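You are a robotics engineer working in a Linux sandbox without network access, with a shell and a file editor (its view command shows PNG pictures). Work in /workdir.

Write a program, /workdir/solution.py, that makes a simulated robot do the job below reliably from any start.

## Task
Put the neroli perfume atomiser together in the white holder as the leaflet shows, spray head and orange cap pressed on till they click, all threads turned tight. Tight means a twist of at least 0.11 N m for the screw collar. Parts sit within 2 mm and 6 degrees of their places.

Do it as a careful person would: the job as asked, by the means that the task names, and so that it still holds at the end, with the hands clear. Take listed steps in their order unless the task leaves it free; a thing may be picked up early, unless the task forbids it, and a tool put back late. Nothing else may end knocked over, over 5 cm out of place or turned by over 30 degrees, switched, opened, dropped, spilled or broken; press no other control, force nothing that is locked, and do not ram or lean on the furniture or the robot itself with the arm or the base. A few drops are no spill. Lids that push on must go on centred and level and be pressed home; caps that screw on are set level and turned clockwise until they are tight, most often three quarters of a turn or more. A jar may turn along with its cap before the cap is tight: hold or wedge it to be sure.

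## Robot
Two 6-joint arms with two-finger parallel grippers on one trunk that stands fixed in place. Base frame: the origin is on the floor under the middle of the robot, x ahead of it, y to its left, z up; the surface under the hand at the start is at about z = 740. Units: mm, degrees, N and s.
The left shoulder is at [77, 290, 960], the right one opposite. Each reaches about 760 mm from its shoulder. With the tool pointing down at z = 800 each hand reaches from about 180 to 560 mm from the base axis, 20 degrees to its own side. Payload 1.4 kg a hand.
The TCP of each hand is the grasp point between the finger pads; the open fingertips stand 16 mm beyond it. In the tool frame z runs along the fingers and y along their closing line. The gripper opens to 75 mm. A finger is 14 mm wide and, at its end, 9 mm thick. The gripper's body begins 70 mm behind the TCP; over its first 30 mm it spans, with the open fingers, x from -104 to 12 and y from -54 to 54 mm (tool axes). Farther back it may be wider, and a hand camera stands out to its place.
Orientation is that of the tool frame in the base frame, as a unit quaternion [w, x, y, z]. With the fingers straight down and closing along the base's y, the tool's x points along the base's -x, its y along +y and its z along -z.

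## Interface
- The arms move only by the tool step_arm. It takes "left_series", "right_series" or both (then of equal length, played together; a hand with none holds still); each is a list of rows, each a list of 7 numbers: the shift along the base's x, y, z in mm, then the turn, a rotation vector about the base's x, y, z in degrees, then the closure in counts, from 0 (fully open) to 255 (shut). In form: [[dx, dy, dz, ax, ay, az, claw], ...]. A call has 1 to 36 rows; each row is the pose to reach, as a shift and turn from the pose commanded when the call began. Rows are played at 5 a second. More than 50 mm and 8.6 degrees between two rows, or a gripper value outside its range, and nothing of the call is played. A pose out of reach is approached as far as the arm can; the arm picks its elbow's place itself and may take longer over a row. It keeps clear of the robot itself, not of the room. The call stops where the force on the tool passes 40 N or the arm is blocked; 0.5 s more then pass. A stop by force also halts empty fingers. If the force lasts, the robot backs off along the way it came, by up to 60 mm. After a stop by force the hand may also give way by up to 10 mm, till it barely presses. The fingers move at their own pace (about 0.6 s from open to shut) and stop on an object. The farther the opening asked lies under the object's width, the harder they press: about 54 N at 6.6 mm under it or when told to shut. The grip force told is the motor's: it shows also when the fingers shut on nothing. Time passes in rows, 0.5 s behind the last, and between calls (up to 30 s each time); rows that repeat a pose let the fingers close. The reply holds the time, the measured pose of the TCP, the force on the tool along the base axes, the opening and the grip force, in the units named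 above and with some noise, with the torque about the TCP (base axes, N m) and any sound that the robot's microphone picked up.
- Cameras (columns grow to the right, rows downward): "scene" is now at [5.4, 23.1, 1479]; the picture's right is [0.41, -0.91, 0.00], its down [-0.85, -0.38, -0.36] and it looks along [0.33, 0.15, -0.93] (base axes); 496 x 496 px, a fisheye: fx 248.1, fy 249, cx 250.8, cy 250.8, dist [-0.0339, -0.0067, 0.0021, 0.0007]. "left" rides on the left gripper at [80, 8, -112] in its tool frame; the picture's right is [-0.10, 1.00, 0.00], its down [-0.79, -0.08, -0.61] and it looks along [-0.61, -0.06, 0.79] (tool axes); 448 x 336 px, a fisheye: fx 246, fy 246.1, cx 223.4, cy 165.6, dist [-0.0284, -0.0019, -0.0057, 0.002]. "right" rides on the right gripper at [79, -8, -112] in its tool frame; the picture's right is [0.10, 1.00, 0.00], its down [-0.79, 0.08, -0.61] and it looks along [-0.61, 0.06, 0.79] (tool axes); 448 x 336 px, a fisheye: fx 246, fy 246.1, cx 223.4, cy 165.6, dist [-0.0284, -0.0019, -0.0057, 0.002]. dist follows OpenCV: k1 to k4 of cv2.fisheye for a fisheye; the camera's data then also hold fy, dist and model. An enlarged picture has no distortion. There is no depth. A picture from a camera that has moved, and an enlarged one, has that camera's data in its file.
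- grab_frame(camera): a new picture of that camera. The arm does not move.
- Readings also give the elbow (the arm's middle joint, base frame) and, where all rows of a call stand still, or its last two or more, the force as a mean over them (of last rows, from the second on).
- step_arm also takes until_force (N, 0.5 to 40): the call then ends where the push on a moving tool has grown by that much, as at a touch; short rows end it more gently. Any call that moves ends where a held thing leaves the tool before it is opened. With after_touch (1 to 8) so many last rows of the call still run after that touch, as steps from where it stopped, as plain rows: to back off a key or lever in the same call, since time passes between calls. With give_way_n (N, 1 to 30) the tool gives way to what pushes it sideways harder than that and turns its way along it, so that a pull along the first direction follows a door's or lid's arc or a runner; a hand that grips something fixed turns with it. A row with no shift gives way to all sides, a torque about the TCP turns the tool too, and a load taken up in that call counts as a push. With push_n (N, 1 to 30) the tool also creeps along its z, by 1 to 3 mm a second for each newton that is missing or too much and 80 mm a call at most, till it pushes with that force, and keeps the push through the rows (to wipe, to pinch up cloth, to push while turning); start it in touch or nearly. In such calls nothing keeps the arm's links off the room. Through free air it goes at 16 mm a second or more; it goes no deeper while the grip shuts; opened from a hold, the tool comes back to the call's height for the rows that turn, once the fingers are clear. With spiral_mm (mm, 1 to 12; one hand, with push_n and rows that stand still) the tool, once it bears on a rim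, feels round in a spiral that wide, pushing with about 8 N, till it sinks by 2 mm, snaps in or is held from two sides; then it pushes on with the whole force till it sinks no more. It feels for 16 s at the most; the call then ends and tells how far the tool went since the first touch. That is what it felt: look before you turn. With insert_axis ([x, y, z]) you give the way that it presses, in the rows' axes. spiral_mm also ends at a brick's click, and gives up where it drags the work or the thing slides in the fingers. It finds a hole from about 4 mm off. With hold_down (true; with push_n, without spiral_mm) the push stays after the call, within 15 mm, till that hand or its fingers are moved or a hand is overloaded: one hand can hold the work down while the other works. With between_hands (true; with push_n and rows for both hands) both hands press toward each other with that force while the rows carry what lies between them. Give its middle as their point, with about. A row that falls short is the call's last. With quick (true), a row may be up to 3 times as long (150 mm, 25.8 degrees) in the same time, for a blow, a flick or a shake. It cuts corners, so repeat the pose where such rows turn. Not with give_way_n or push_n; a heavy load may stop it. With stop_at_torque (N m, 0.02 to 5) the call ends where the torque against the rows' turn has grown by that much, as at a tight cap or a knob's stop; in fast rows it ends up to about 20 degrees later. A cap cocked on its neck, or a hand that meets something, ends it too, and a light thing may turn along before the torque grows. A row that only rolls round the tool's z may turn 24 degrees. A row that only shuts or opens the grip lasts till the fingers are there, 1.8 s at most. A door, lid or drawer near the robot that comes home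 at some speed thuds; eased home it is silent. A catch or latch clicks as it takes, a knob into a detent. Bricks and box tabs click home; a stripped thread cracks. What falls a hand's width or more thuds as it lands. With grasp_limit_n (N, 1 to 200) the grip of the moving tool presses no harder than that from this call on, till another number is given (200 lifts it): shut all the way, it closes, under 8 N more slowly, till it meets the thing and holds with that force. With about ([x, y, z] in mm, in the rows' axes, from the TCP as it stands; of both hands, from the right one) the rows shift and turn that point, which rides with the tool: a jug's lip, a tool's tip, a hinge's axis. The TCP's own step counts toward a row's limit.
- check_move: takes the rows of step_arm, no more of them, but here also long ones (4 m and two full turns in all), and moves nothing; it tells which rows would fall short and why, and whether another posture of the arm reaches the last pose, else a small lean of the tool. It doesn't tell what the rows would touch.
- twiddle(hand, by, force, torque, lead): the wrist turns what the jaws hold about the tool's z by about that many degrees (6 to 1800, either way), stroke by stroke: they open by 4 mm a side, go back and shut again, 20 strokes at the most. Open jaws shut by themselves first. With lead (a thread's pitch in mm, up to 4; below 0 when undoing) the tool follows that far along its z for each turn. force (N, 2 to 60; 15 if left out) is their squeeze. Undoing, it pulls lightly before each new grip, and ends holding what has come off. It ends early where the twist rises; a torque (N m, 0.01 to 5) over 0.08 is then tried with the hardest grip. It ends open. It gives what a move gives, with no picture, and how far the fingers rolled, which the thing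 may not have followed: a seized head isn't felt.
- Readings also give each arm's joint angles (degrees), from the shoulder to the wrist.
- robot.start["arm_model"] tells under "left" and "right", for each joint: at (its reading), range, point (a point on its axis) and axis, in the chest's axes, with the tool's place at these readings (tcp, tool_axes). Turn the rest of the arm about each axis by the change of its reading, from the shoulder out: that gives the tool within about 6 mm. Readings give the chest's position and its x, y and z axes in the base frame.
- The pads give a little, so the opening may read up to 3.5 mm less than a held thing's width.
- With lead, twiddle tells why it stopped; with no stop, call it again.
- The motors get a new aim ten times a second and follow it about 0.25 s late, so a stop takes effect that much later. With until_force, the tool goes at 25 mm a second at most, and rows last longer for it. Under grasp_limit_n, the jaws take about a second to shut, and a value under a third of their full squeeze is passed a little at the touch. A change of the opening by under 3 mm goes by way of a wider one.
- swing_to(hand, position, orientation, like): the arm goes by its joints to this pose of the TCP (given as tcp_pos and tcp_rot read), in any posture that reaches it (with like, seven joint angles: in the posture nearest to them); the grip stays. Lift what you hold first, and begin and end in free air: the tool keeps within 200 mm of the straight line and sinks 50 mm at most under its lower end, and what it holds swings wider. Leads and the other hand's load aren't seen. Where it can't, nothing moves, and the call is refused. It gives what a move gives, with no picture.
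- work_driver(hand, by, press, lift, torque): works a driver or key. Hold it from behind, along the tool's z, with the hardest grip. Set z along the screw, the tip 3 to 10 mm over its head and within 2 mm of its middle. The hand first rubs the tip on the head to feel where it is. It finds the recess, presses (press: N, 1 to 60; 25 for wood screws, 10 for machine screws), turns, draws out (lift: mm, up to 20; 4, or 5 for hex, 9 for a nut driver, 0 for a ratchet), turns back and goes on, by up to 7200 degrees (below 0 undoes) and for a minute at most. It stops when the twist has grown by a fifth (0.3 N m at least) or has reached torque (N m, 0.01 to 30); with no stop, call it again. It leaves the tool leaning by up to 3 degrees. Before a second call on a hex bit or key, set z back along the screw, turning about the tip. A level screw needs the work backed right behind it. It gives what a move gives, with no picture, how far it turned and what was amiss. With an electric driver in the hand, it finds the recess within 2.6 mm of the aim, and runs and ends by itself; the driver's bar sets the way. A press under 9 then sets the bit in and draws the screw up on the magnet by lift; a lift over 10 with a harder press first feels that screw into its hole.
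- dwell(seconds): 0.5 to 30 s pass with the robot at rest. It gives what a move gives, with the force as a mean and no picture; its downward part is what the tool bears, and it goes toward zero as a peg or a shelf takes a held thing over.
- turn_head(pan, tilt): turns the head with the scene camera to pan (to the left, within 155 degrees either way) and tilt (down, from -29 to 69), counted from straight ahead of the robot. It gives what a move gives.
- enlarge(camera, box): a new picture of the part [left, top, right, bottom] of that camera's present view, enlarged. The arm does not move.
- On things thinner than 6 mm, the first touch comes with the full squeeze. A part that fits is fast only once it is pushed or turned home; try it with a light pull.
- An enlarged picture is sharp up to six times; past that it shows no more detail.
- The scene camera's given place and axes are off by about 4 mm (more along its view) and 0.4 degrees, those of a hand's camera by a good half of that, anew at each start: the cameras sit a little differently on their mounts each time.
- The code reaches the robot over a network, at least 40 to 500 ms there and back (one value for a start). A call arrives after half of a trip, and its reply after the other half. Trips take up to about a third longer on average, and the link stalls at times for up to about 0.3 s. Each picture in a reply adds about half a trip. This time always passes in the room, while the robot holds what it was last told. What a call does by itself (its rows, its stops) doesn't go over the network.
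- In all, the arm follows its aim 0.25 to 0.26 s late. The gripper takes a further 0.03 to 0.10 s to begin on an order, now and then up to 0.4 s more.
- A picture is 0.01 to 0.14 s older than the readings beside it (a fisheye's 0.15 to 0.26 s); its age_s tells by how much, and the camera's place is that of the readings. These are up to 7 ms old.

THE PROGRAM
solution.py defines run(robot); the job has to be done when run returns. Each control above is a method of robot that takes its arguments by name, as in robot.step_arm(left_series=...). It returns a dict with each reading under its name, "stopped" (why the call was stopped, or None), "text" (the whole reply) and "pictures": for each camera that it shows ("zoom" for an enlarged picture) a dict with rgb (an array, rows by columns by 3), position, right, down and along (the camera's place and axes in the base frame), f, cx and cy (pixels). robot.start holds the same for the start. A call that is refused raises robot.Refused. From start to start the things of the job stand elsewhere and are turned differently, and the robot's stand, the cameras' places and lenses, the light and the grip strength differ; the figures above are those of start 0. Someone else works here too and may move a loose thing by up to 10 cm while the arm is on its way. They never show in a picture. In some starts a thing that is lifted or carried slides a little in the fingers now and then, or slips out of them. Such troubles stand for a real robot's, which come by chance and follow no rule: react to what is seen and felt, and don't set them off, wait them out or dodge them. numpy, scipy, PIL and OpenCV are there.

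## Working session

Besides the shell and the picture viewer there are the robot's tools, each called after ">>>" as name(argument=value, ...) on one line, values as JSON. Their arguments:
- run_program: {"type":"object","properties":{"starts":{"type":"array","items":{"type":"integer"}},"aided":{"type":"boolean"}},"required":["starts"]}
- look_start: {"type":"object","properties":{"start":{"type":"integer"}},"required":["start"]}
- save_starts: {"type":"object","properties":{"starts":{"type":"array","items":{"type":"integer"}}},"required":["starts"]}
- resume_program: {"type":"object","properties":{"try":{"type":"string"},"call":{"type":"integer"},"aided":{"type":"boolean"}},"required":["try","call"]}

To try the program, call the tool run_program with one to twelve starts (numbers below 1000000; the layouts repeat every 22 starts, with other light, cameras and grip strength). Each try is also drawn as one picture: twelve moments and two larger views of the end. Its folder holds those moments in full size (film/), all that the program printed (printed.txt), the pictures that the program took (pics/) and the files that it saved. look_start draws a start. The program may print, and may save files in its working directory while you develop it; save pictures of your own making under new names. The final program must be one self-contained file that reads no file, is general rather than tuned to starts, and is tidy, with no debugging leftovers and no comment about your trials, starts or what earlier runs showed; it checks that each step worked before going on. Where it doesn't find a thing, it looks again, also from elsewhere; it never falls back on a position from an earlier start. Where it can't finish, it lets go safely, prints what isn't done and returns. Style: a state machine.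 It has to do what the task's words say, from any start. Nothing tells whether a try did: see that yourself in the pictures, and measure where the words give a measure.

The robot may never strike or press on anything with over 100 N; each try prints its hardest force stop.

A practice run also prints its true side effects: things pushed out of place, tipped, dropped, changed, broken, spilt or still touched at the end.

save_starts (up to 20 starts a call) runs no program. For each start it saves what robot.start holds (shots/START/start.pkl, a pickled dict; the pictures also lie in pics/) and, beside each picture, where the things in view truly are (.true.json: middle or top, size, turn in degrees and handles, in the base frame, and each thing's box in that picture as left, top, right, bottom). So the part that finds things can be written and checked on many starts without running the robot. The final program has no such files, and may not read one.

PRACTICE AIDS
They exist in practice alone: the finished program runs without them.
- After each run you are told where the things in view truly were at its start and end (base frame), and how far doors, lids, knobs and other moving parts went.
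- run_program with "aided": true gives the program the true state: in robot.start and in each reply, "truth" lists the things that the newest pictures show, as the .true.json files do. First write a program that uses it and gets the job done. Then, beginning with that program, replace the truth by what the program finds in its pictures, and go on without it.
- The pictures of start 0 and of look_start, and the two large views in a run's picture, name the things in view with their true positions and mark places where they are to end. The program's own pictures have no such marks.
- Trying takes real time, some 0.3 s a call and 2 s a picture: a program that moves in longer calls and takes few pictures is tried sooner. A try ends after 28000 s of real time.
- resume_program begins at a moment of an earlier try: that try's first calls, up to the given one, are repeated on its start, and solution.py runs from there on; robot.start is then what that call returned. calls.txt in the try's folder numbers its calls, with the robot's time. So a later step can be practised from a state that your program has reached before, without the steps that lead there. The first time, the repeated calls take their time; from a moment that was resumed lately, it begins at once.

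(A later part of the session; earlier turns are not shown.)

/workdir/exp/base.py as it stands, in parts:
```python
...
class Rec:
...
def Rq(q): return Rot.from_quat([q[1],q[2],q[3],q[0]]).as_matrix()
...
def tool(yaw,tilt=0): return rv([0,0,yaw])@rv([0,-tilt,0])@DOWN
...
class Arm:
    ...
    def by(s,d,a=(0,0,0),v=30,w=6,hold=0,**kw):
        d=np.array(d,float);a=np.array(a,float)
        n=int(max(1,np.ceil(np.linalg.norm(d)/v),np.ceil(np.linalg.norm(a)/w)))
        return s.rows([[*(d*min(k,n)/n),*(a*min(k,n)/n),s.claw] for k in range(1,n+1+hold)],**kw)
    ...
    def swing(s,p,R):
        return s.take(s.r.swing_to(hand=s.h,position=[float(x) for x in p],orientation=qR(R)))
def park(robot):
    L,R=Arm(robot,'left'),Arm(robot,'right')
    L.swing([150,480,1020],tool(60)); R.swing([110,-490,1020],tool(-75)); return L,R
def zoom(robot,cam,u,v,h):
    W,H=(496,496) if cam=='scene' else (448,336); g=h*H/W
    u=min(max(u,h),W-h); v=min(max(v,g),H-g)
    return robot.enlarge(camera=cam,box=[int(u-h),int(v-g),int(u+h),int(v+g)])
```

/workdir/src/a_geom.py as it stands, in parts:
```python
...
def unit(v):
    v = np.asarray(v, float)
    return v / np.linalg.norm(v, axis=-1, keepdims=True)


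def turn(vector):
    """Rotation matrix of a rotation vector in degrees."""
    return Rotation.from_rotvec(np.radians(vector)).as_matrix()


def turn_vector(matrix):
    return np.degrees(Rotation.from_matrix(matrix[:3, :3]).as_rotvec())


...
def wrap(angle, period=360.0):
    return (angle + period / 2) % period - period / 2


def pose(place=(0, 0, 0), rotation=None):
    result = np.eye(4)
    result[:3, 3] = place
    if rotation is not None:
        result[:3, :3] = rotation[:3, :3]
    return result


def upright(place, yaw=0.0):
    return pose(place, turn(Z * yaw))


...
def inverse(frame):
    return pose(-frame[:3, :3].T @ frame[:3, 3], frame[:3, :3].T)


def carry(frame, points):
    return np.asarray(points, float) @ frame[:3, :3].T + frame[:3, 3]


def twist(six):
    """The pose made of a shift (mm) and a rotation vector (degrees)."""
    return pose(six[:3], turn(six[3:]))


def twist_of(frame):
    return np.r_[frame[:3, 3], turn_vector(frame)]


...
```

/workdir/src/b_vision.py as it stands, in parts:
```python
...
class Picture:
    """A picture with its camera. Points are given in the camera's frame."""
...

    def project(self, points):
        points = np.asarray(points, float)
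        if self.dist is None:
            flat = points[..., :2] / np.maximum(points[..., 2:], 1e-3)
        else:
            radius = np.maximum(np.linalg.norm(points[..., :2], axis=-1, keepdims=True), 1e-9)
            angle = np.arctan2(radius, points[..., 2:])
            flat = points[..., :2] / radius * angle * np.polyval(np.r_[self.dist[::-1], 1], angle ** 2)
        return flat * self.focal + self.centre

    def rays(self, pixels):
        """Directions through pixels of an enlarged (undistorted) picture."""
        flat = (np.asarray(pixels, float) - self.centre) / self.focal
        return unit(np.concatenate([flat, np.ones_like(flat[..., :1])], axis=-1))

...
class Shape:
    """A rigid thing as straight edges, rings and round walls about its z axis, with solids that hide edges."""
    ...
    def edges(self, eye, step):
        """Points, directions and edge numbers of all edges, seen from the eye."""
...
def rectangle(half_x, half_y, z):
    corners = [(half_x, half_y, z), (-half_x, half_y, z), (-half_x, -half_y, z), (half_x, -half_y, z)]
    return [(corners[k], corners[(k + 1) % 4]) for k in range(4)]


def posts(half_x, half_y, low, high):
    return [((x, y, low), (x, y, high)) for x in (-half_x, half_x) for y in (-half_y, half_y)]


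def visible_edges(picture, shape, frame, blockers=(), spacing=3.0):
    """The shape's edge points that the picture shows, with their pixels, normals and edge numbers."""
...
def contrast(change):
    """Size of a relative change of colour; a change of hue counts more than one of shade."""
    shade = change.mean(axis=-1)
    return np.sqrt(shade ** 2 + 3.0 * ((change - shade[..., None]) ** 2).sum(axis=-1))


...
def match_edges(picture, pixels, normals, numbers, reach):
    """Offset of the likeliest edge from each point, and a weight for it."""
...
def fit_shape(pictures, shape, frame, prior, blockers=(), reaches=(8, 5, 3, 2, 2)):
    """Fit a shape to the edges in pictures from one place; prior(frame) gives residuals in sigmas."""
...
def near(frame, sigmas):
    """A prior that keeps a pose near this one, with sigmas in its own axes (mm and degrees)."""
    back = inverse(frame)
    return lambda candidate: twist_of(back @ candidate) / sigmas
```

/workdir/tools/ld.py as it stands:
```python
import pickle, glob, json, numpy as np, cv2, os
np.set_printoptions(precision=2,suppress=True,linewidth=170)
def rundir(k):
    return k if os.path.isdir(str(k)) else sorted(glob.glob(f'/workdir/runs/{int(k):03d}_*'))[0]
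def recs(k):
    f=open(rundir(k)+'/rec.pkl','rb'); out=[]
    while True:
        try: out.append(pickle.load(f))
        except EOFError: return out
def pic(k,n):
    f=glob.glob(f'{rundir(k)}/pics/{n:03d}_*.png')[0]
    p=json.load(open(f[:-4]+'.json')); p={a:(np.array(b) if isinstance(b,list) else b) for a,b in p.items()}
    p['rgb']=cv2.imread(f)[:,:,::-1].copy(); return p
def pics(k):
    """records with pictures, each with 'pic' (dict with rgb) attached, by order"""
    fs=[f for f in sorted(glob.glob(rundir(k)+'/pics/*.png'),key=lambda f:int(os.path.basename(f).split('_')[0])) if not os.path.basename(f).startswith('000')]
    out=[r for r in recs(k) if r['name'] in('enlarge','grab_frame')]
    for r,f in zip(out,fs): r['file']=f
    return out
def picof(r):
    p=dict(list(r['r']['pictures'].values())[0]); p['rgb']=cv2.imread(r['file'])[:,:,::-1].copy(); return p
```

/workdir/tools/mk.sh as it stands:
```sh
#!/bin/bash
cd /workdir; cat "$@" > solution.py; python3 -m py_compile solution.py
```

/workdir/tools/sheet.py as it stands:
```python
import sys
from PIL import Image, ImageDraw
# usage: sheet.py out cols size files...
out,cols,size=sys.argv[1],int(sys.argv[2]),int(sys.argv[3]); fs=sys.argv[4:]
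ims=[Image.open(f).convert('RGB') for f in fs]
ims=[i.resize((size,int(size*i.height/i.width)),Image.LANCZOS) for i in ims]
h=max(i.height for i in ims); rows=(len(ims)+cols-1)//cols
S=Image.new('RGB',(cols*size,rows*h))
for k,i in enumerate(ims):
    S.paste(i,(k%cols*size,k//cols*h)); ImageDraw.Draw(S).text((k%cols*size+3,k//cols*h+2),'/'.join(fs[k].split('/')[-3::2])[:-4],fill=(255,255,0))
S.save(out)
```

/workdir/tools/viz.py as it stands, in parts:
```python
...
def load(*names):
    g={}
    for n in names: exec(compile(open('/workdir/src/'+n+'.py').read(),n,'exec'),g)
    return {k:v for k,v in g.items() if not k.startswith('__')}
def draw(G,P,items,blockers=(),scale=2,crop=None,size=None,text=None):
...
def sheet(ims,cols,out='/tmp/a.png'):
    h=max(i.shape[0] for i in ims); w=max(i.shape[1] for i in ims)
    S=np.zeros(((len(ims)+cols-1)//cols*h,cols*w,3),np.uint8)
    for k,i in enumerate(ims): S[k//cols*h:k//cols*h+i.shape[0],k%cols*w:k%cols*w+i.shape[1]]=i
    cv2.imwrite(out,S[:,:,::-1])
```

```bash
cd /workdir; python3 - <<'E'
s=open('src/b_vision.py').read()
s=s.replace('''    def project(self, points):''','''        self.fields = {}

    def field(self, blur):
        """Edge directions as doubled angles, with a length that saturates at clear edges."""
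        if blur not in self.fields:
            gx, gy = (cv2.Sobel(self.smooth, -1, *order) / 8 / self.level for order in ((1, 0), (0, 1)))
            xx, yy, diagonal = contrast(gx) ** 2, contrast(gy) ** 2, contrast(gx + gy) ** 2
            doubled = np.dstack([xx - yy, diagonal - xx - yy]) / (xx + yy + 0.02 ** 2)[..., None]
            self.fields[blur] = cv2.GaussianBlur(doubled.astype(np.float32), (0, 0), blur)
        return self.fields[blur]

    def project(self, points):''',1).replace("+ 14.0\n\n        self.fields","+ 14.0\n        self.fields")
s+='''def search_shape(picture, shape, frames, window, blockers=(), count=4, blur=1.5):
    """Slide the shape, in each of these poses, across the picture by up to window mm; the best poses first."""
    found = []
    field = picture.field(blur)
    for frame in frames:
        points, pixels, normals, _ = visible_edges(picture, shape, frame, blockers, spacing=2.0)
        if len(points) < 8:
            continue
        middle = carry(frame, points.mean(axis=0))
        span = int(window * picture.focal[0] / np.linalg.norm(middle)) + 1
        cells = np.round(pixels).astype(int)
        low, high = cells.min(axis=0), cells.max(axis=0) + 1
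        template = np.zeros((*(high - low)[::-1], 2), np.float32)
        template[cells[:, 1] - low[1], cells[:, 0] - low[0]] = np.c_[
            normals[:, 0] ** 2 - normals[:, 1] ** 2, 2 * normals[:, 0] * normals[:, 1]]
        padded = cv2.copyMakeBorder(field, span, span, span, span, cv2.BORDER_CONSTANT)
        score = cv2.matchTemplate(padded[low[1]:high[1] + 2 * span, low[0]:high[0] + 2 * span], template, cv2.TM_CCORR)
        score /= len(points)
        peaks = np.argwhere(score == maximum_filter(score, 9))
        for row, column in peaks[np.argsort(-score[peaks[:, 0], peaks[:, 1]])[:count]]:
            ray = picture.rays(picture.project(middle) + (column - span, row - span))
            found.append((score[row, column], pose(ray * np.linalg.norm(middle) - middle) @ frame))
    found.sort(key=lambda entry: -entry[0])
    return [frame for _, frame in found[:count]]


'''
open('src/b_vision.py','w').write(s)
E
tools/py - <<'E'
from cal import *
import time
a,b,h,pa,pb=42,34.1,27.4,24.5,17.4
HO=Shape(lines=rectangle(a,b,0)+rectangle(pa,pb,0)+posts(a,b,-h,0)+rectangle(a,b,-h),boxes=[((-a,-b,-h),(a,b,0))])
H=upright([470,29,767.4],-90); last=None; ims=[]; out=[]
RR=recs(7); PP={r['n']:r for r in pics(7)}
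for r in RR:
    if 'left_tcp_pos' in r['r']: last=r['r']
    if r['name']=='enlarge' and r['tag'].startswith(('holder','scene')):
        P=Picture(picof(PP[r['n']])); f0=inverse(P.pose)@H; t=time.time()
        c=search_shape(P,HO,[f0@pose([0,0,z],turn(Z*y)) for z in (-8,0,8) for y in (-3,0,3)],25,count=2)
        F=max([fit_shape([P],HO,f,near(f0,np.array([20,20,20,5,5,5]))) for f in c],key=lambda F:F.support)
        hand=r['tag'].split()[-1]
        if hand=='scene': print(P.pose@F.frame); continue
        C=H@inverse(F.frame)@inverse(P.pose); p=np.array(last[hand+'_tcp_pos'])
        print(hand[0],np.delete(last[hand+'_joint angles'],2),'dp',carry(C,p)-p,'dr',turn_vector(C),'%.2f %.1fs'%(F.support,time.time()-t))
        ims.append(draw(G,P,[(HO,F.frame)],size=224)); out.append((hand,np.delete(last[hand+'_joint angles'],2),p,C))
pickle.dump(out,open('/tmp/err0.pkl','wb'))
sheet(ims[::2],8)
E
python3 tools/sheet.py /tmp/b.png 4 420 $(ls runs/007_start0/pics/*zoom.png | tail -11)
```

```text
[[  0.     1.    -0.   470.6 ]
 [ -1.     0.     0.    29.57]
 [  0.     0.     1.   765.06]
 [  0.     0.     0.     1.  ]]
l [32.9 26.9 90.  48.8 90.  -0.3] dp [-4.42  6.39  0.02] dr [-1.05  0.4  -0.92] 0.81 0.8s
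l [32.6 27.9 88.7 48.8 89.9 -0.6] dp [-4.4   6.75 -0.08] dr [-0.95  0.39 -0.9 ] 0.81 0.9s
l [ 32.4  13.2 112.7  29.   89.5  -0.9] dp [-5.24  7.37 -0.25] dr [-0.8   0.18 -1.24] 0.80 0.8s
l [32.4 31.3 84.4 59.1 89.8 -1. ] dp [-3.36  7.09  0.03] dr [-1.3   0.44 -0.4 ] 0.82 0.8s
l [ 26.1  33.3  79.8  55.7  80.2 -41.4] dp [-0.79  7.45  1.22] dr [-1.15  0.08 -0.8 ] 0.84 0.6s
l [ 25.7  47.9  51.1  76.2  75.8 -71.6] dp [1.51 6.28 0.63] dr [-1.38 -0.08 -0.57] 0.80 0.6s
l [ 25.6  34.   79.7  55.8  79.2 -42.2] dp [-0.5   8.1   0.96] dr [-1.2   0.09 -0.74] 0.85 0.6s
l [32.5 26.7 89.7 48.5 90.2 -0.8] dp [-3.38  8.29 -0.04] dr [-1.04  0.44 -0.72] 0.83 0.8s
l [ 39.7  30.4  83.9  53.8 100.1  40.2] dp [-5.33  6.74 -1.62] dr [-1.04  0.78 -0.6 ] 0.91 0.6s
l [ 40.7  44.3  57.2  74.  104.   71.7] dp [-5.08  4.82 -1.35] dr [-1.44  1.06 -0.38] 0.81 0.7s
l [ 39.8  31.4  83.5  54.1 100.   40.4] dp [-6.44  5.08 -1.37] dr [-1.02  0.78 -0.78] 0.90 0.6s
l [32.4 27.1 89.7 48.3 89.8 -0.5] dp [-4.35  6.66  0.  ] dr [-0.96  0.37 -0.94] 0.82 0.8s
l [ 31.2   3.4 106.4  54.9  89.2  -2.4] dp [-5.82  5.1   0.84] dr [-1.11  0.13 -0.94] 0.81 0.7s
l [ 30.5 -17.6 138.   34.5  88.8  -2.5] dp [-5.71  5.22  0.34] dr [-0.91  0.02 -1.27] 0.83 0.7s
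l [32.4 51.2 45.6 71.1 89.7 -0.8] dp [-1.73  8.42 -0.64] dr [-1.06  0.47 -0.67] 0.80 0.6s
r [37.7 34.3 78.8 52.4 89.4 -1. ] dp [ 2.8  -0.37 -3.54] dr [-1.49  1.23  0.99] 0.79 0.7s
r [37.6 35.9 76.4 53.7 89.  -1.4] dp [ 3.28 -0.03 -4.47] dr [-1.5   1.25  0.97] 0.79 0.7s
r [ 37.7  20.2 103.6  30.8  89.8  -0.6] dp [ 2.16  0.22 -4.63] dr [-1.71  1.12  1.1 ] 0.84 0.7s
r [37.8 39.3 71.4 63.9 89.7 -0.7] dp [ 3.34  0.01 -2.73] dr [-1.3   1.22  0.96] 0.78 0.7s
r [44.4 39.7 69.8 59.7 99.6 39.6] dp [ 4.99 -1.98 -4.84] dr [-1.8   1.38  0.94] 0.89 0.6s
r [ 45.4  58.   32.   84.6 104.3  71.1] dp [ 5.78 -3.95 -5.03] dr [-1.65  1.58  0.99] 0.77 0.6s
r [ 44.6  39.9  70.   59.5 100.2  40.4] dp [ 3.74 -1.   -4.82] dr [-1.81  1.32  1.17] 0.90 0.6s
r [37.7 34.6 78.  52.6 89.5 -1. ] dp [ 2.08  1.05 -4.02] dr [-1.52  1.21  1.15] 0.78 0.7s
r [ 31.5  40.9  66.6  60.6  79.7 -41. ] dp [ 1.13  3.05 -3.91] dr [-1.14  1.32  1.3 ] 0.87 0.6s
r [ 31.4  61.2  26.6  83.8  76.2 -68.9] dp [-1.64  2.8  -3.02] dr [-1.15  0.15  0.98] 0.80 0.6s
r [ 31.4  41.8  66.3  62.9  78.2 -41.5] dp [ 1.1   3.11 -3.51] dr [-0.97  1.45  1.43] 0.77 0.6s
r [37.5 34.7 78.4 52.6 89.2 -1. ] dp [ 2.81  0.1  -4.22] dr [-1.45  1.28  1.03] 0.79 0.6s
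r [37.2 11.3 97.3 56.3 89.5 -1.3] dp [ 1.46  2.1  -3.51] dr [-1.49  1.16  1.17] 0.79 0.7s
r [ 36.1  -9.2 131.6  32.7  89.4  -1.9] dp [ 1.65  0.99 -3.92] dr [-1.56  1.13  1.19] 0.86 0.7s
r [37.7 65.5 18.3 82.6 89.6 -1.3] dp [ -3.69 -16.8   -1.27] dr [1.71 1.52 1.7 ] 0.46 0.6s
```

View /tmp/b.png

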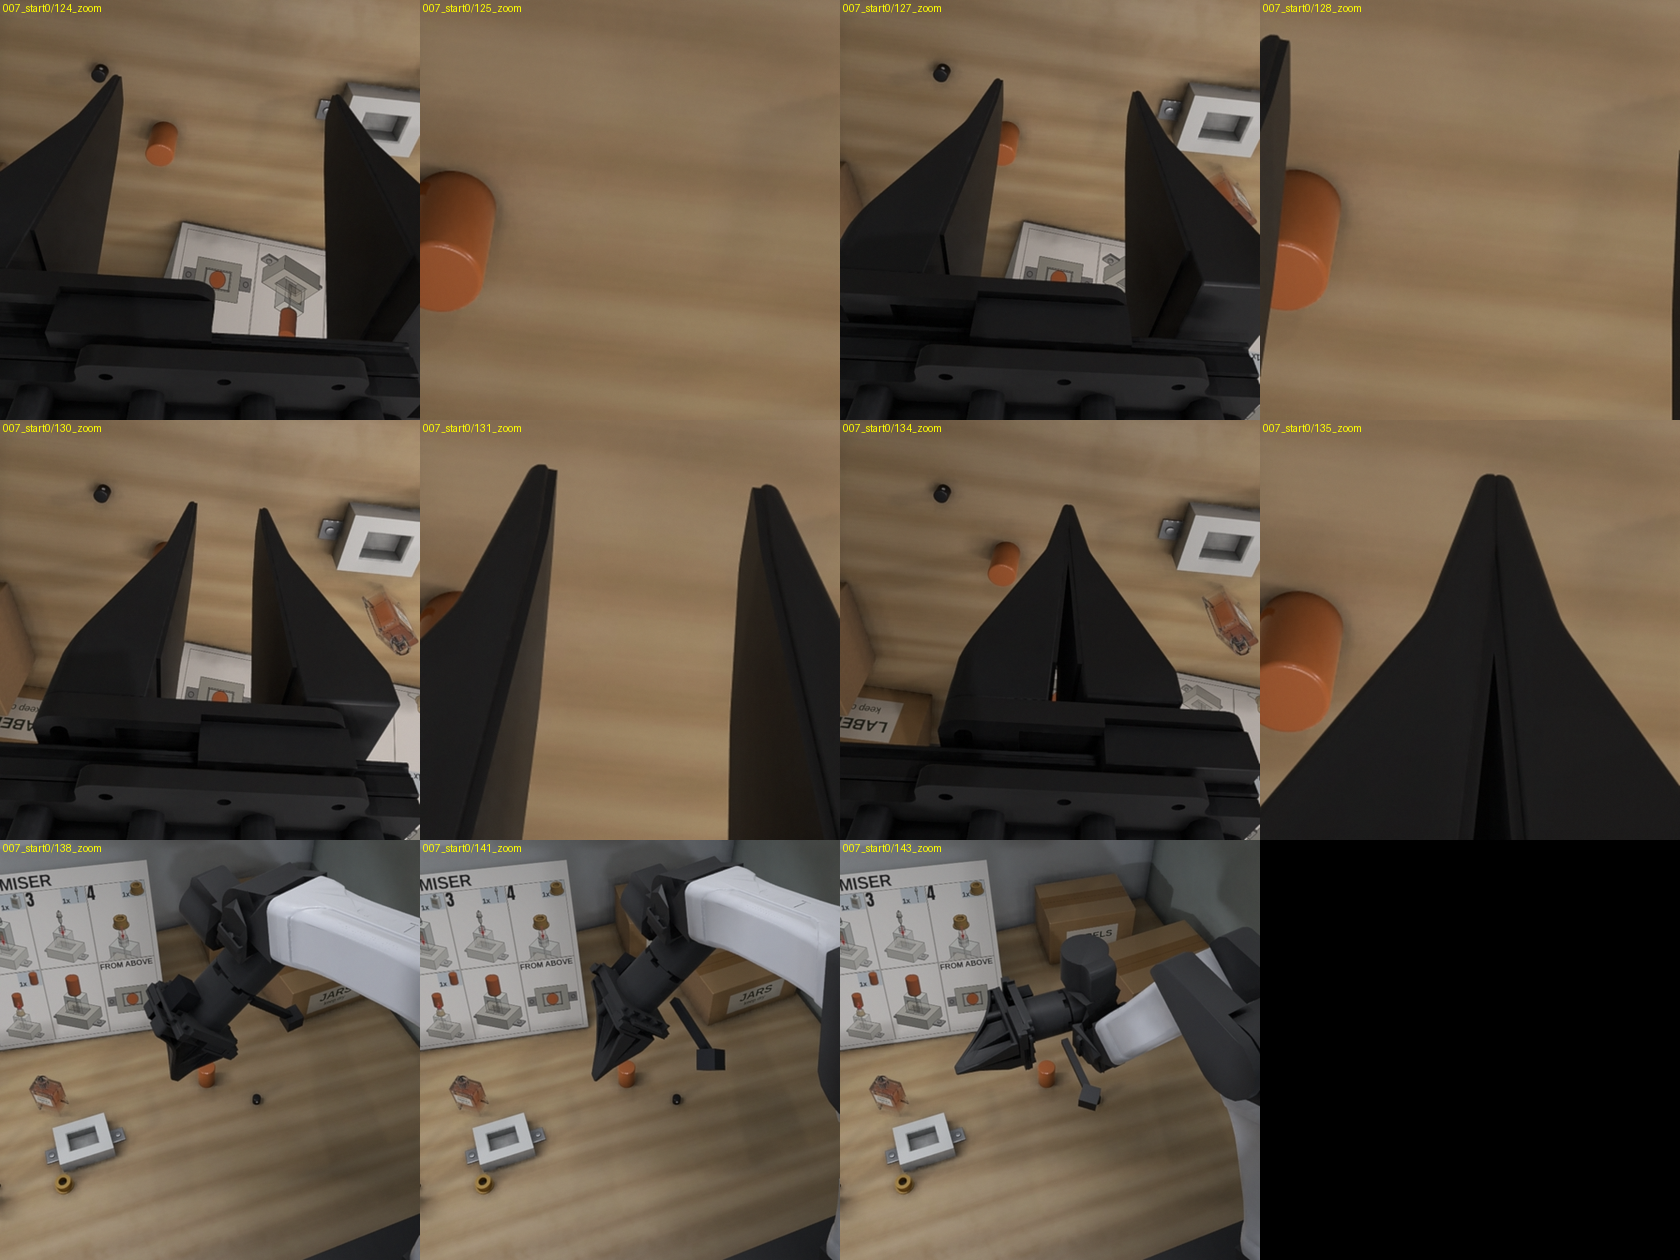

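```bash
cd /workdir
cat > exp/e4.py <<'E'
def run(robot):
    robot=Rec(robot)
    L,R=park(robot)
    R.swing([330,-150,1000],tool(0))
    robot.turn_head(pan=-12,tilt=45)
    s=robot.grab_frame(camera='scene')['pictures']['scene']
    P=s['position']+s['along']*480
    for name,Rt in [('side',np.c_[-s['down'],s['along'],-s['right']]),('side2',np.c_[s['down'],-s['along'],-s['right']]),('front',np.c_[-s['along'],-s['down'],-s['right']]),('back',np.c_[s['along'],s['down'],-s['right']])]:
        if np.linalg.det(Rt)<0: Rt[:,1]*=-1
        try: R.swing(P,Rt)
        except robot.Refused as e: print(name,e); continue
        for claw in (255,0):
            R.claw=claw; R.by([0,0,0],hold=4); robot.tag=name
            zoom(robot,'scene',262,250,30)
            if claw==0: zoom(robot,'scene',300,250,85)
E
tools/mk.sh exp/base.py exp/e4.py
```

```text
(no output)
```

>>> run_program(starts=[18])

```text
start 18: the program ran to its end; ended at 22 s after 19 calls; force stops 0; side effects: none; picture: runs/008_start18/film.png
truly, at the start (base frame, mm): neroli flask middle [526.0, 20.0, 780.0], turned -88.0 degrees; spray pump middle [582.0, 103.0, 797.0], turned -79.0 degrees; screw collar middle [447.0, -110.0, 748.0], turned 172.0 degrees; spray head middle [445.0, -67.0, 747.0], turned 32.0 degrees; perfume overcap middle [487.0, -164.0, 761.0], turned 37.0 degrees; orange lipstick refill middle [436.0, 344.0, 779.0], turned -90.0 degrees; red lipstick refill middle [436.0, 296.0, 779.0], turned -90.0 degrees; purple lipstick refill middle [484.0, 344.0, 779.0], turned -90.0 degrees; refill holder middle [460.0, 320.0, 754.0], turned -90.0 degrees; pink lipstick refill middle [484.0, 296.0, 779.0], turned -90.0 degrees; black tester stand middle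 [470.0, 640.0, 753.0], turned -90.0 degrees; cream header sign middle [580.0, 290.0, 795.0], turned -90.0 degrees; slotted sign holder middle [580.0, 290.0, 749.0], turned -90.0 degrees; pump holder middle [582.0, 103.0, 781.0], turned -79.0 degrees
truly, at the end (base frame, mm): neroli flask middle [526.0, 20.0, 780.0], turned -88.0 degrees; spray pump middle [582.0, 103.0, 797.0], turned -79.0 degrees; screw collar middle [447.0, -110.0, 748.0], turned 172.0 degrees; spray head middle [445.0, -67.0, 747.0], turned 32.0 degrees; perfume overcap middle [487.0, -164.0, 761.0], turned 37.0 degrees; orange lipstick refill middle [436.0, 344.0, 779.0], turned -90.0 degrees; red lipstick refill middle [436.0, 296.0, 779.0], turned -90.0 degrees; purple lipstick refill middle [484.0, 344.0, 779.0], turned -90.0 degrees; refill holder middle [460.0, 320.0, 754.0], turned -90.0 degrees; black tester stand middle [470.0, 640.0, 753.0], turned -90.0 degrees; pink lipstick refill middle [484.0, 296.0, 779.0], turned -90.0 degrees
side it found no way there; nothing moved
front it found no way there; nothing moved
```

```bash
cd /workdir; tools/py - <<'E'
from cal import *; from base import Rq
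ims=[]
RR=recs(8); PP={r['n']:r for r in pics(8)}
for r in RR:
    if 'left_tcp_pos' in r['r']: last=r['r']
    if r['name']=='enlarge':
        P=Picture(picof(PP[r['n']])); T=inverse(P.pose)@pose(last['right_tcp_pos'],Rq(last['right_tcp_rot']))
        im=(255*(P.rgb/255)**.55).astype(np.uint8); im=cv2.resize(im,(620,620),interpolation=cv2.INTER_CUBIC)
        g=10 if P.focal[0]>1000 else 50
        for a in range(-150,151,g):
            for z in range(-200,21,g):
                u,v=P.project(carry(T,[a,0,z] if 'side' in r['tag'] else [0,a,z]))*1.25
                cv2.circle(im,(int(u),int(v)),3 if a==0==z else 1,(255,0,0) if a==0 else (0,255,0),-1)
        ims.append(im); print(r['tag'],last['right_width'],T[:3,3],P.focal)
sheet(ims,3)
E
```

```text
side2 0.0 [ -0.62  -0.41 480.21] [1850.3 1850.3]
side2 74.9 [ -0.4    0.06 480.6 ] [1850.3 1850.3]
side2 74.9 [ -0.4    0.06 480.6 ] [611.8 611.8]
back 0.0 [  0.38  -0.7  480.79] [1850.3 1850.3]
back 75.0 [  0.4   -0.63 480.72] [1850.3 1850.3]
back 75.0 [  0.4   -0.63 480.72] [611.8 611.8]
```

View /tmp/a.png

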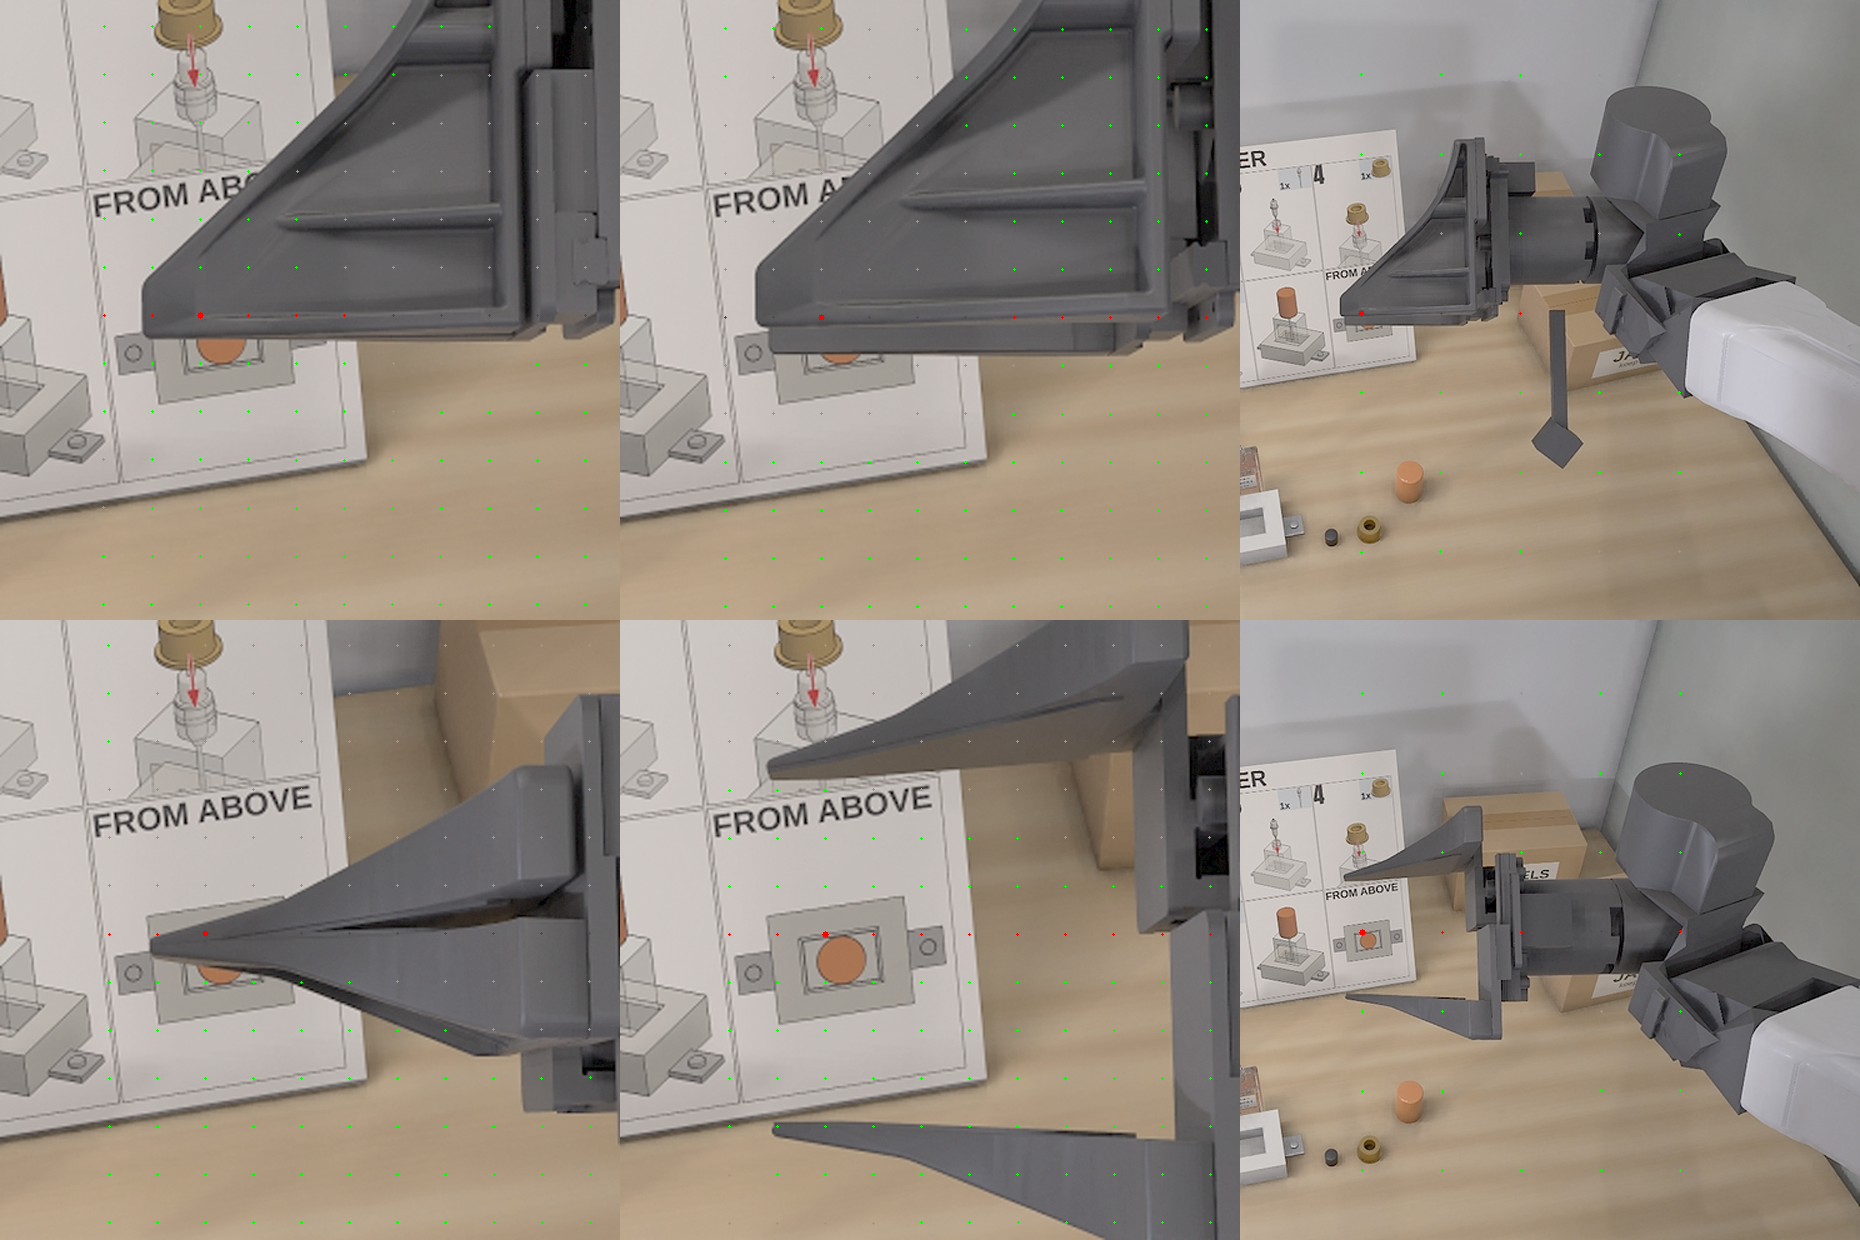

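```bash
cd /workdir
cat > /tmp/fing.py <<'E'
from cal import *; from base import Rq
def fingers(d,w):
    x0,zt,t0,t1,zk,t2,x1,sl,iy,i0=d; L=[]
    for s in (-1,1):
        h=w/2
        L+=[((x0,s*(h+t0+(t1-t0)*1.5/(zt-zk)),zt-1.5),(x0,s*(h+t1),zk)),((x0,s*(h+t1),zk),(x0,s*(h+t2),-35)),((x0,s*(h+.1),zt),(x0,s*(h+t0-.3),zt))]
        if w>25: L+=[((x0-1,s*(h+i0),zt),(x1,s*(h+i0),zt)),((x1-2*sl,s*(h+i0),zt-2),(x1-40*sl,s*(h+i0+iy),zt-40))]
    return Shape(lines=L)
obs=[]
def add(k,key,sel):
    RR=recs(k); PP={r['n']:r for r in pics(k)}
    for r in RR:
        if 'left_tcp_pos' in r['r']: last=r['r']
        if r['name']=='enlarge' and r['tag']==sel:
            hand=r['kw']['camera']
            if hand=='scene': continue
            P=Picture(picof(PP[r['n']])); T=inverse(P.pose)@pose(last[hand+'_tcp_pos'],Rq(last[hand+'_tcp_rot']))
            obs.append(dict(P=P,T=T,w=last[hand+'_width'],key=(key,hand)))
for s in [0,1,2,4,5,6,7,8,9,10]: add(f'runs/006_start{s}',s,'fingers')
add(7,0,'gripper'); obs=[o for o in obs if not(o['P'].focal[0]>1000 and o['w']>30)]
for hand in('left','right'):
    M=np.array([inverse(o['T']) for o in obs if o['key'][1]==hand]); print(hand,M.mean(0)[:3].round(4).tolist(),M[:,:3,3].std(0))
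d=np.array([5,14,2,6.5,-12,15,-6,1,0,0.]); keys=sorted({o['key'] for o in obs}); off={k:np.zeros(6) for k in keys}
for o in obs:
    if o['w']>70:
        f=search_shape(o['P'],fingers(d,o['w']),[o['T']@pose([-.53*z,0,.85*z]) for z in(-6,-3,0,3,6)],8,count=1)[0]
        off[o['key']]=twist_of(inverse(o['T'])@f)
for reach in (6,4,3,2,2,2):
    data=[]
    for o in obs:
        fr=o['T']@twist(off[o['key']]); sh=fingers(d,o['w'])
        pts,pix,nr,num=visible_edges(o['P'],sh,fr); of,w=match_edges(o['P'],pix,nr,num,reach)
        a=np.array([l[0] for l in sh.lines])[num]; b=np.array([l[1] for l in sh.lines])[num]
        data.append((num,np.linalg.norm(pts-a,axis=1)/np.linalg.norm(b-a,axis=1),pix+nr*of[:,None],nr,w))
    def res(x):
        out=[]
        for o,(num,u,tg,nr,w) in zip(obs,data):
            L=np.array(fingers(x[:10],o['w']).lines)[num]; q=L[:,0]+(L[:,1]-L[:,0])*u[:,None]; i=keys.index(o['key'])
            out.append(np.sqrt(w)*((o['P'].project(carry(o['T']@twist(x[10+6*i:16+6*i]),q))-tg)*nr).sum(1))
        out.append((x[10:].reshape(-1,6)/[2.5,2.5,2.5,.3,.3,.3]).ravel()*.3); out.append((x[:10]-d)*.2); out.append([(x[7]-1)*30,(x[0]-x[6]-11)*1])
        return np.concatenate(out)
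    s=least_squares(res,np.r_[d,np.concatenate([off[k] for k in keys])],loss='cauchy',f_scale=.25*reach,max_nfev=8)
    d=s.x[:10]; off={k:s.x[10+6*i:16+6*i] for i,k in enumerate(keys)}; print(d,np.median(np.abs(s.fun)))
O=np.array(list(off.values())); print(O.mean(0),O.std(0))
sheet([draw(G,o['P'],[(fingers(d,o['w']),o['T']@twist(off[o['key']]))],size=448) for o in obs[3:5]+obs[-6:]],4)
E
tools/py /tmp/fing.py
```

```text
left [[-0.0963, -0.7873, -0.609, 79.5082], [0.9953, -0.0762, -0.059, 7.6639], [0.0001, -0.6118, 0.791, -112.9621]] [0.4  0.49 0.25]
right [[0.0979, -0.7873, -0.6088, 79.5069], [0.9952, 0.0771, 0.0603, -7.7009], [-0.0005, -0.6118, 0.791, -112.4476]] [0.33 0.25 0.31]
[  5.01  13.85   1.88   6.36 -12.03  15.42  -6.44   0.8    0.89  -0.86] 0.468822998062041
[  4.43  14.78   2.08   6.88 -12.05  16.48  -8.08   0.92   1.87  -0.44] 0.19906141224893098
[  4.42  14.76   2.21   6.94 -12.07  16.49  -8.34   0.92   2.03  -0.44] 0.15662676392667568
[  6.91  13.36   2.23   6.97 -13.39  16.    -6.12   0.91   2.    -0.41] 0.12768203199306177
[  7.29  13.07   2.23   6.98 -13.68  15.9   -5.78   0.9    1.99  -0.41] 0.12572123767982998
[  7.39  12.96   2.23   6.98 -13.8   15.84  -5.68   0.9    1.98  -0.41] 0.1256621102312555
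[ 0.06  0.19  0.05 -0.01 -0.1  -0.11] [1.82 1.53 2.4  0.24 0.17 0.33]
```

View /tmp/a.png

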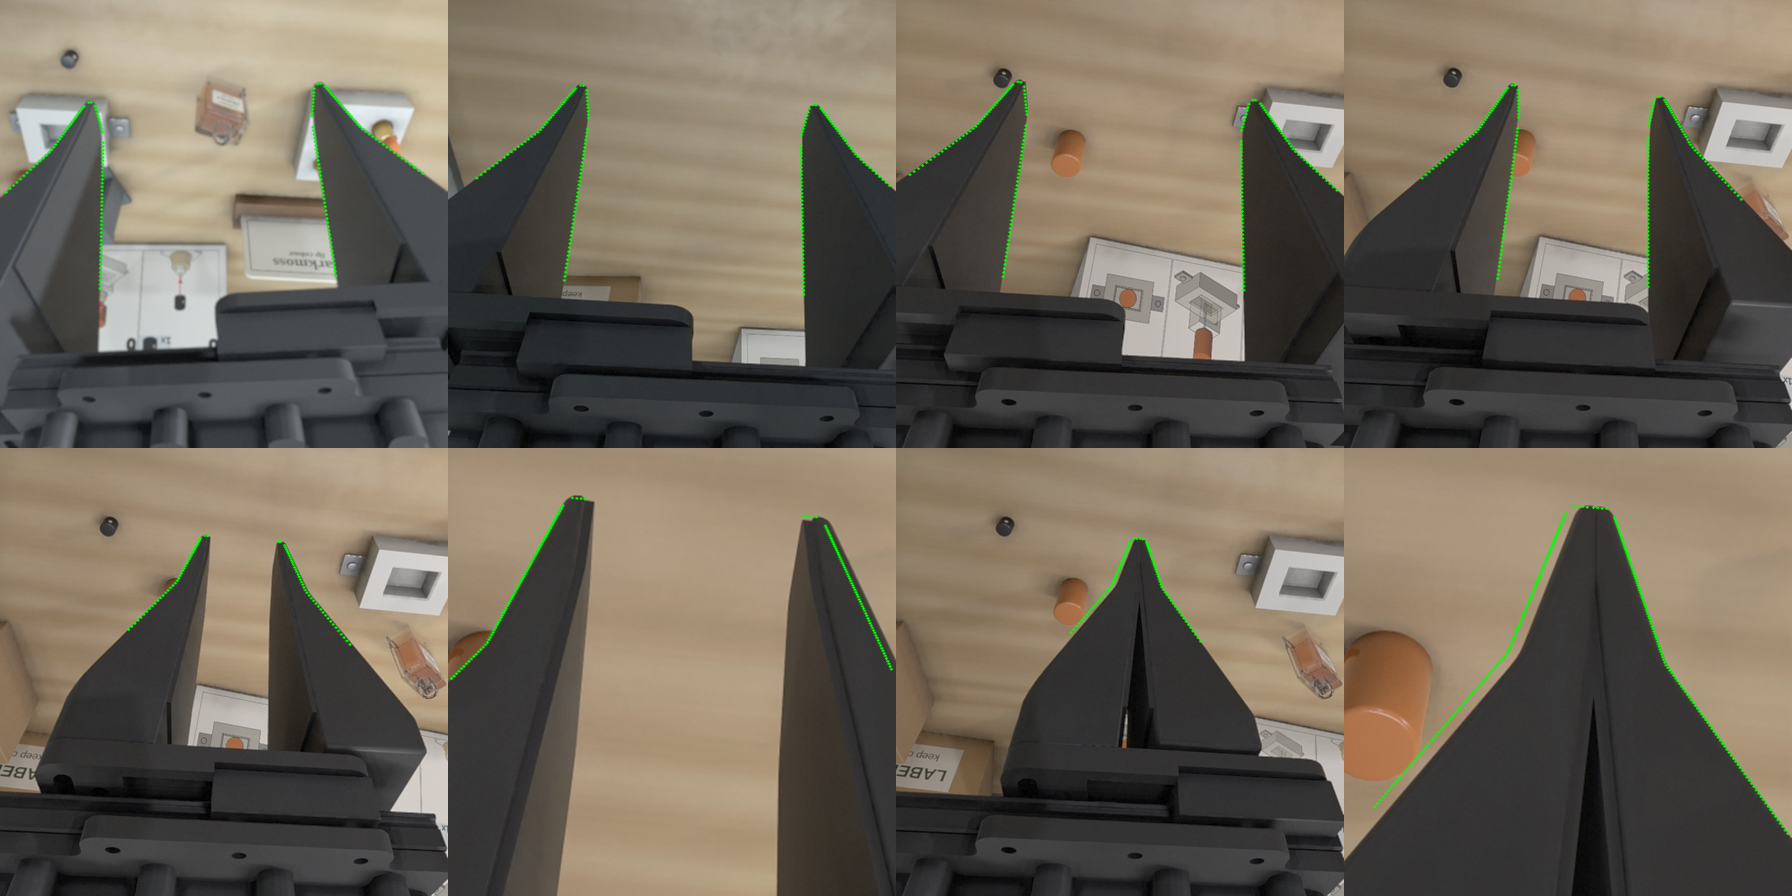

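```bash
cd /workdir
cp /tmp/fing.py tools/; cat > src/c_arm.py <<'E'
# ---------------------------------------------------------------- the arm's geometry

SIDES = {"left": 1, "right": -1}
UPPER_ARM, FOREARM, WRIST_LINK, HAND_LENGTH, TCP_OFFSET = 264.0, 252.2, 74.0, 166.3, 44.0
FOREARM_KINK = 13.76
FINGERS_DOWN = np.diag([-1.0, 1.0, -1.0])


def arm_base(side):
    return np.array([60.0, 300.0 * SIDES[side], 960.0])


def hand_axes(yaw, lean=0.0):
    """Fingers down with the camera on the near side, leaning away from it by lean degrees."""
    return turn(Z * yaw) @ turn(-Y * lean) @ FINGERS_DOWN


def posture(side, tool):
    """The arm's joints for a tool pose: their points and axes, and the room left to the nearest limit."""
    base = arm_base(side)
    x_axis, z_axis = tool[:3, 0], tool[:3, 2]
    wrist = tool[:3, 3] - HAND_LENGTH * z_axis - TCP_OFFSET * x_axis
    out = unit((wrist - base) * (1, 1, 0))
    across = np.cross(Z, out)
    link = unit(z_axis - (z_axis @ across) * across + 1e-9)
    shoulder, hinge = base + 20 * out, wrist - WRIST_LINK * link
    span = np.linalg.norm(hinge - shoulder)
    bend = np.arccos(np.clip((span ** 2 - UPPER_ARM ** 2 - FOREARM ** 2) / (2 * UPPER_ARM * FOREARM), -1, 1))
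    upper = (np.arctan2((hinge - shoulder) @ out, (hinge - shoulder)[2])
             - np.arctan2(FOREARM * np.sin(bend), UPPER_ARM + FOREARM * np.cos(bend)))
    elbow = shoulder + UPPER_ARM * (np.sin(upper) * out + np.cos(upper) * Z)
    swivel = np.cross(across, link)
    pitch = wrap(np.degrees(np.arctan2(link @ out, link[2]) - upper - bend) - FOREARM_KINK)
    sideways = np.degrees(np.arcsin(np.clip(z_axis @ across, -1, 1)))
    roll = np.degrees(np.arctan2(np.cross(swivel, x_axis) @ z_axis, swivel @ x_axis))
    room = min(UPPER_ARM + FOREARM - span, span - 120, 2 * (88 - abs(pitch)), 88 - abs(sideways), 112 - abs(roll))
    return (np.array([base, shoulder, elbow, hinge, wrist, wrist]),
            np.array([Z, across, across, across, swivel, z_axis]), room)


def joint_effects(side, tool):
    """Shift (mm) and turn (degrees) of the tool for one degree of each joint, as columns."""
    points, axes, _ = posture(side, tool)
    return np.r_[np.radians(np.cross(axes, tool[:3, 3] - points)).T, axes.T]


E
cat > /tmp/k.py <<'E'
from cal import *; from base import Rq
G=load('a_geom','b_vision','c_arm'); globals().update(G)
out=pickle.load(open('/tmp/err0.pkl','rb'))
T=[];last=None
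for r in recs(7):
    if 'left_tcp_pos' in r['r']: last=r['r']
    if r['name']=='enlarge' and r['tag'].startswith('holder'):
        h=r['tag'].split()[1]; T.append(pose(last[h+'_tcp_pos'],Rq(last[h+'_tcp_rot'])))
# true mount offsets of start 0 (from the finger fit) are lumped in as tool-frame terms
for hand in ('left','right'):
    A=[];b=[]
    for (h,q,p,C),t in list(zip(out,T))[:-1]:
        if h!=hand: continue
        J=joint_effects(h,t); R=t[:3,:3]
        A.append(np.c_[J,np.eye(6),np.block([[R,0*R],[0*R,R]])]); b.append(np.r_[carry(C,p)-p,turn_vector(C)])
    A=np.array(A);b=np.array(b); w=1/np.array([.7,.7,.7,.15,.15,.15]); pr=1/np.array([.7]*6+[3,3,3,.2,.2,.2]+[2,2,2,1,1,1])
    x=np.linalg.lstsq(np.r_[(A*w[:,None]).reshape(-1,18),np.diag(pr)],np.r_[(b*w).ravel(),np.zeros(18)],rcond=None)[0]
    print(hand,x); print((b-A@x).T); print((b-A@x).std(0), b.std(0))
print(posture('left',T[0]),out[0][1])
E
tools/py /tmp/k.py
```

```text
left [ 1.03  0.08  0.5  -0.91  1.63  0.62 -5.34  1.78  0.81  0.08 -0.2  -0.07  2.38  2.41 -2.38  0.07  0.22  0.8 ]
[[-0.55 -0.59 -0.58  0.4   0.49  0.32  0.73  0.48  0.33  0.66 -0.78 -0.48 -1.36  0.01  0.63]
 [-0.84 -0.59  0.16  0.33 -0.1  -0.43  0.52  1.01  0.87  0.69 -0.78 -0.65 -0.58  0.1   0.39]
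 [ 0.05 -0.03 -0.14 -0.1   1.36  0.9   1.1   0.02 -1.44 -1.1  -1.24  0.05  0.8   0.32 -0.5 ]
 [ 0.02  0.11 -0.02  0.    0.04 -0.02  0.02  0.01  0.01 -0.2   0.05  0.11 -0.04 -0.12  0.08]
 [-0.   -0.   -0.02 -0.1   0.07  0.04  0.11  0.04 -0.01  0.11 -0.03 -0.01 -0.21 -0.12  0.04]
 [-0.08 -0.06 -0.19  0.21 -0.05 -0.01 -0.01  0.13  0.16  0.18 -0.04 -0.09 -0.09 -0.22  0.11]]
[0.63 0.6  0.81 0.08 0.08 0.13] [2.23 1.15 0.83 0.17 0.31 0.25]
right [-0.33  0.22  0.61  0.86 -0.16 -0.44  3.85  3.92 -0.22 -0.1  -0.1   0.06 -4.09  0.37  0.2   0.12  0.21 -0.97]
[[ 0.09  0.54 -0.04  0.53  0.52  0.75 -0.73 -0.66  0.72 -1.06  0.78  0.11 -1.24 -0.07]
 [-0.97 -0.66 -0.14 -0.77  0.06 -0.29  1.12  0.43  0.63  0.07  0.65 -0.52  0.79 -0.17]
 [ 0.54 -0.38 -0.34  0.94 -0.81 -1.02 -0.81  0.09  0.22  1.28  0.33 -0.16  0.26 -0.14]
 [ 0.02 -0.01  0.01  0.04 -0.15 -0.11 -0.15 -0.    0.06 -0.11  0.15  0.05  0.02  0.12]
 [ 0.02  0.04  0.07 -0.12 -0.03 -0.01 -0.1   0.01  0.31 -0.73  0.43  0.07 -0.05  0.03]
 [-0.12 -0.15  0.07 -0.19 -0.16 -0.1   0.07  0.04  0.2  -0.09  0.33 -0.09  0.06  0.16]]
[0.66 0.61 0.64 0.09 0.25 0.15] [1.75 1.91 0.68 0.24 0.32 0.14]
(array([[  60.  ,  300.  ,  960.  ],
       [  76.79,  289.13,  960.  ],
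       [ 176.9 ,  224.36, 1195.54],
       [ 383.12,   90.92, 1138.3 ],
       [ 398.53,   80.95, 1066.62],
       [ 398.53,   80.95, 1066.62]]), array([[ 0.  ,  0.  ,  1.  ],
       [ 0.54,  0.84, -0.  ],
       [ 0.54,  0.84, -0.  ],
       [ 0.54,  0.84, -0.  ],
       [-0.81,  0.53, -0.25],
       [ 0.21, -0.13, -0.97]]), np.float64(78.47416401523685)) [32.9 26.9 90.  48.8 90.  -0.3]
```

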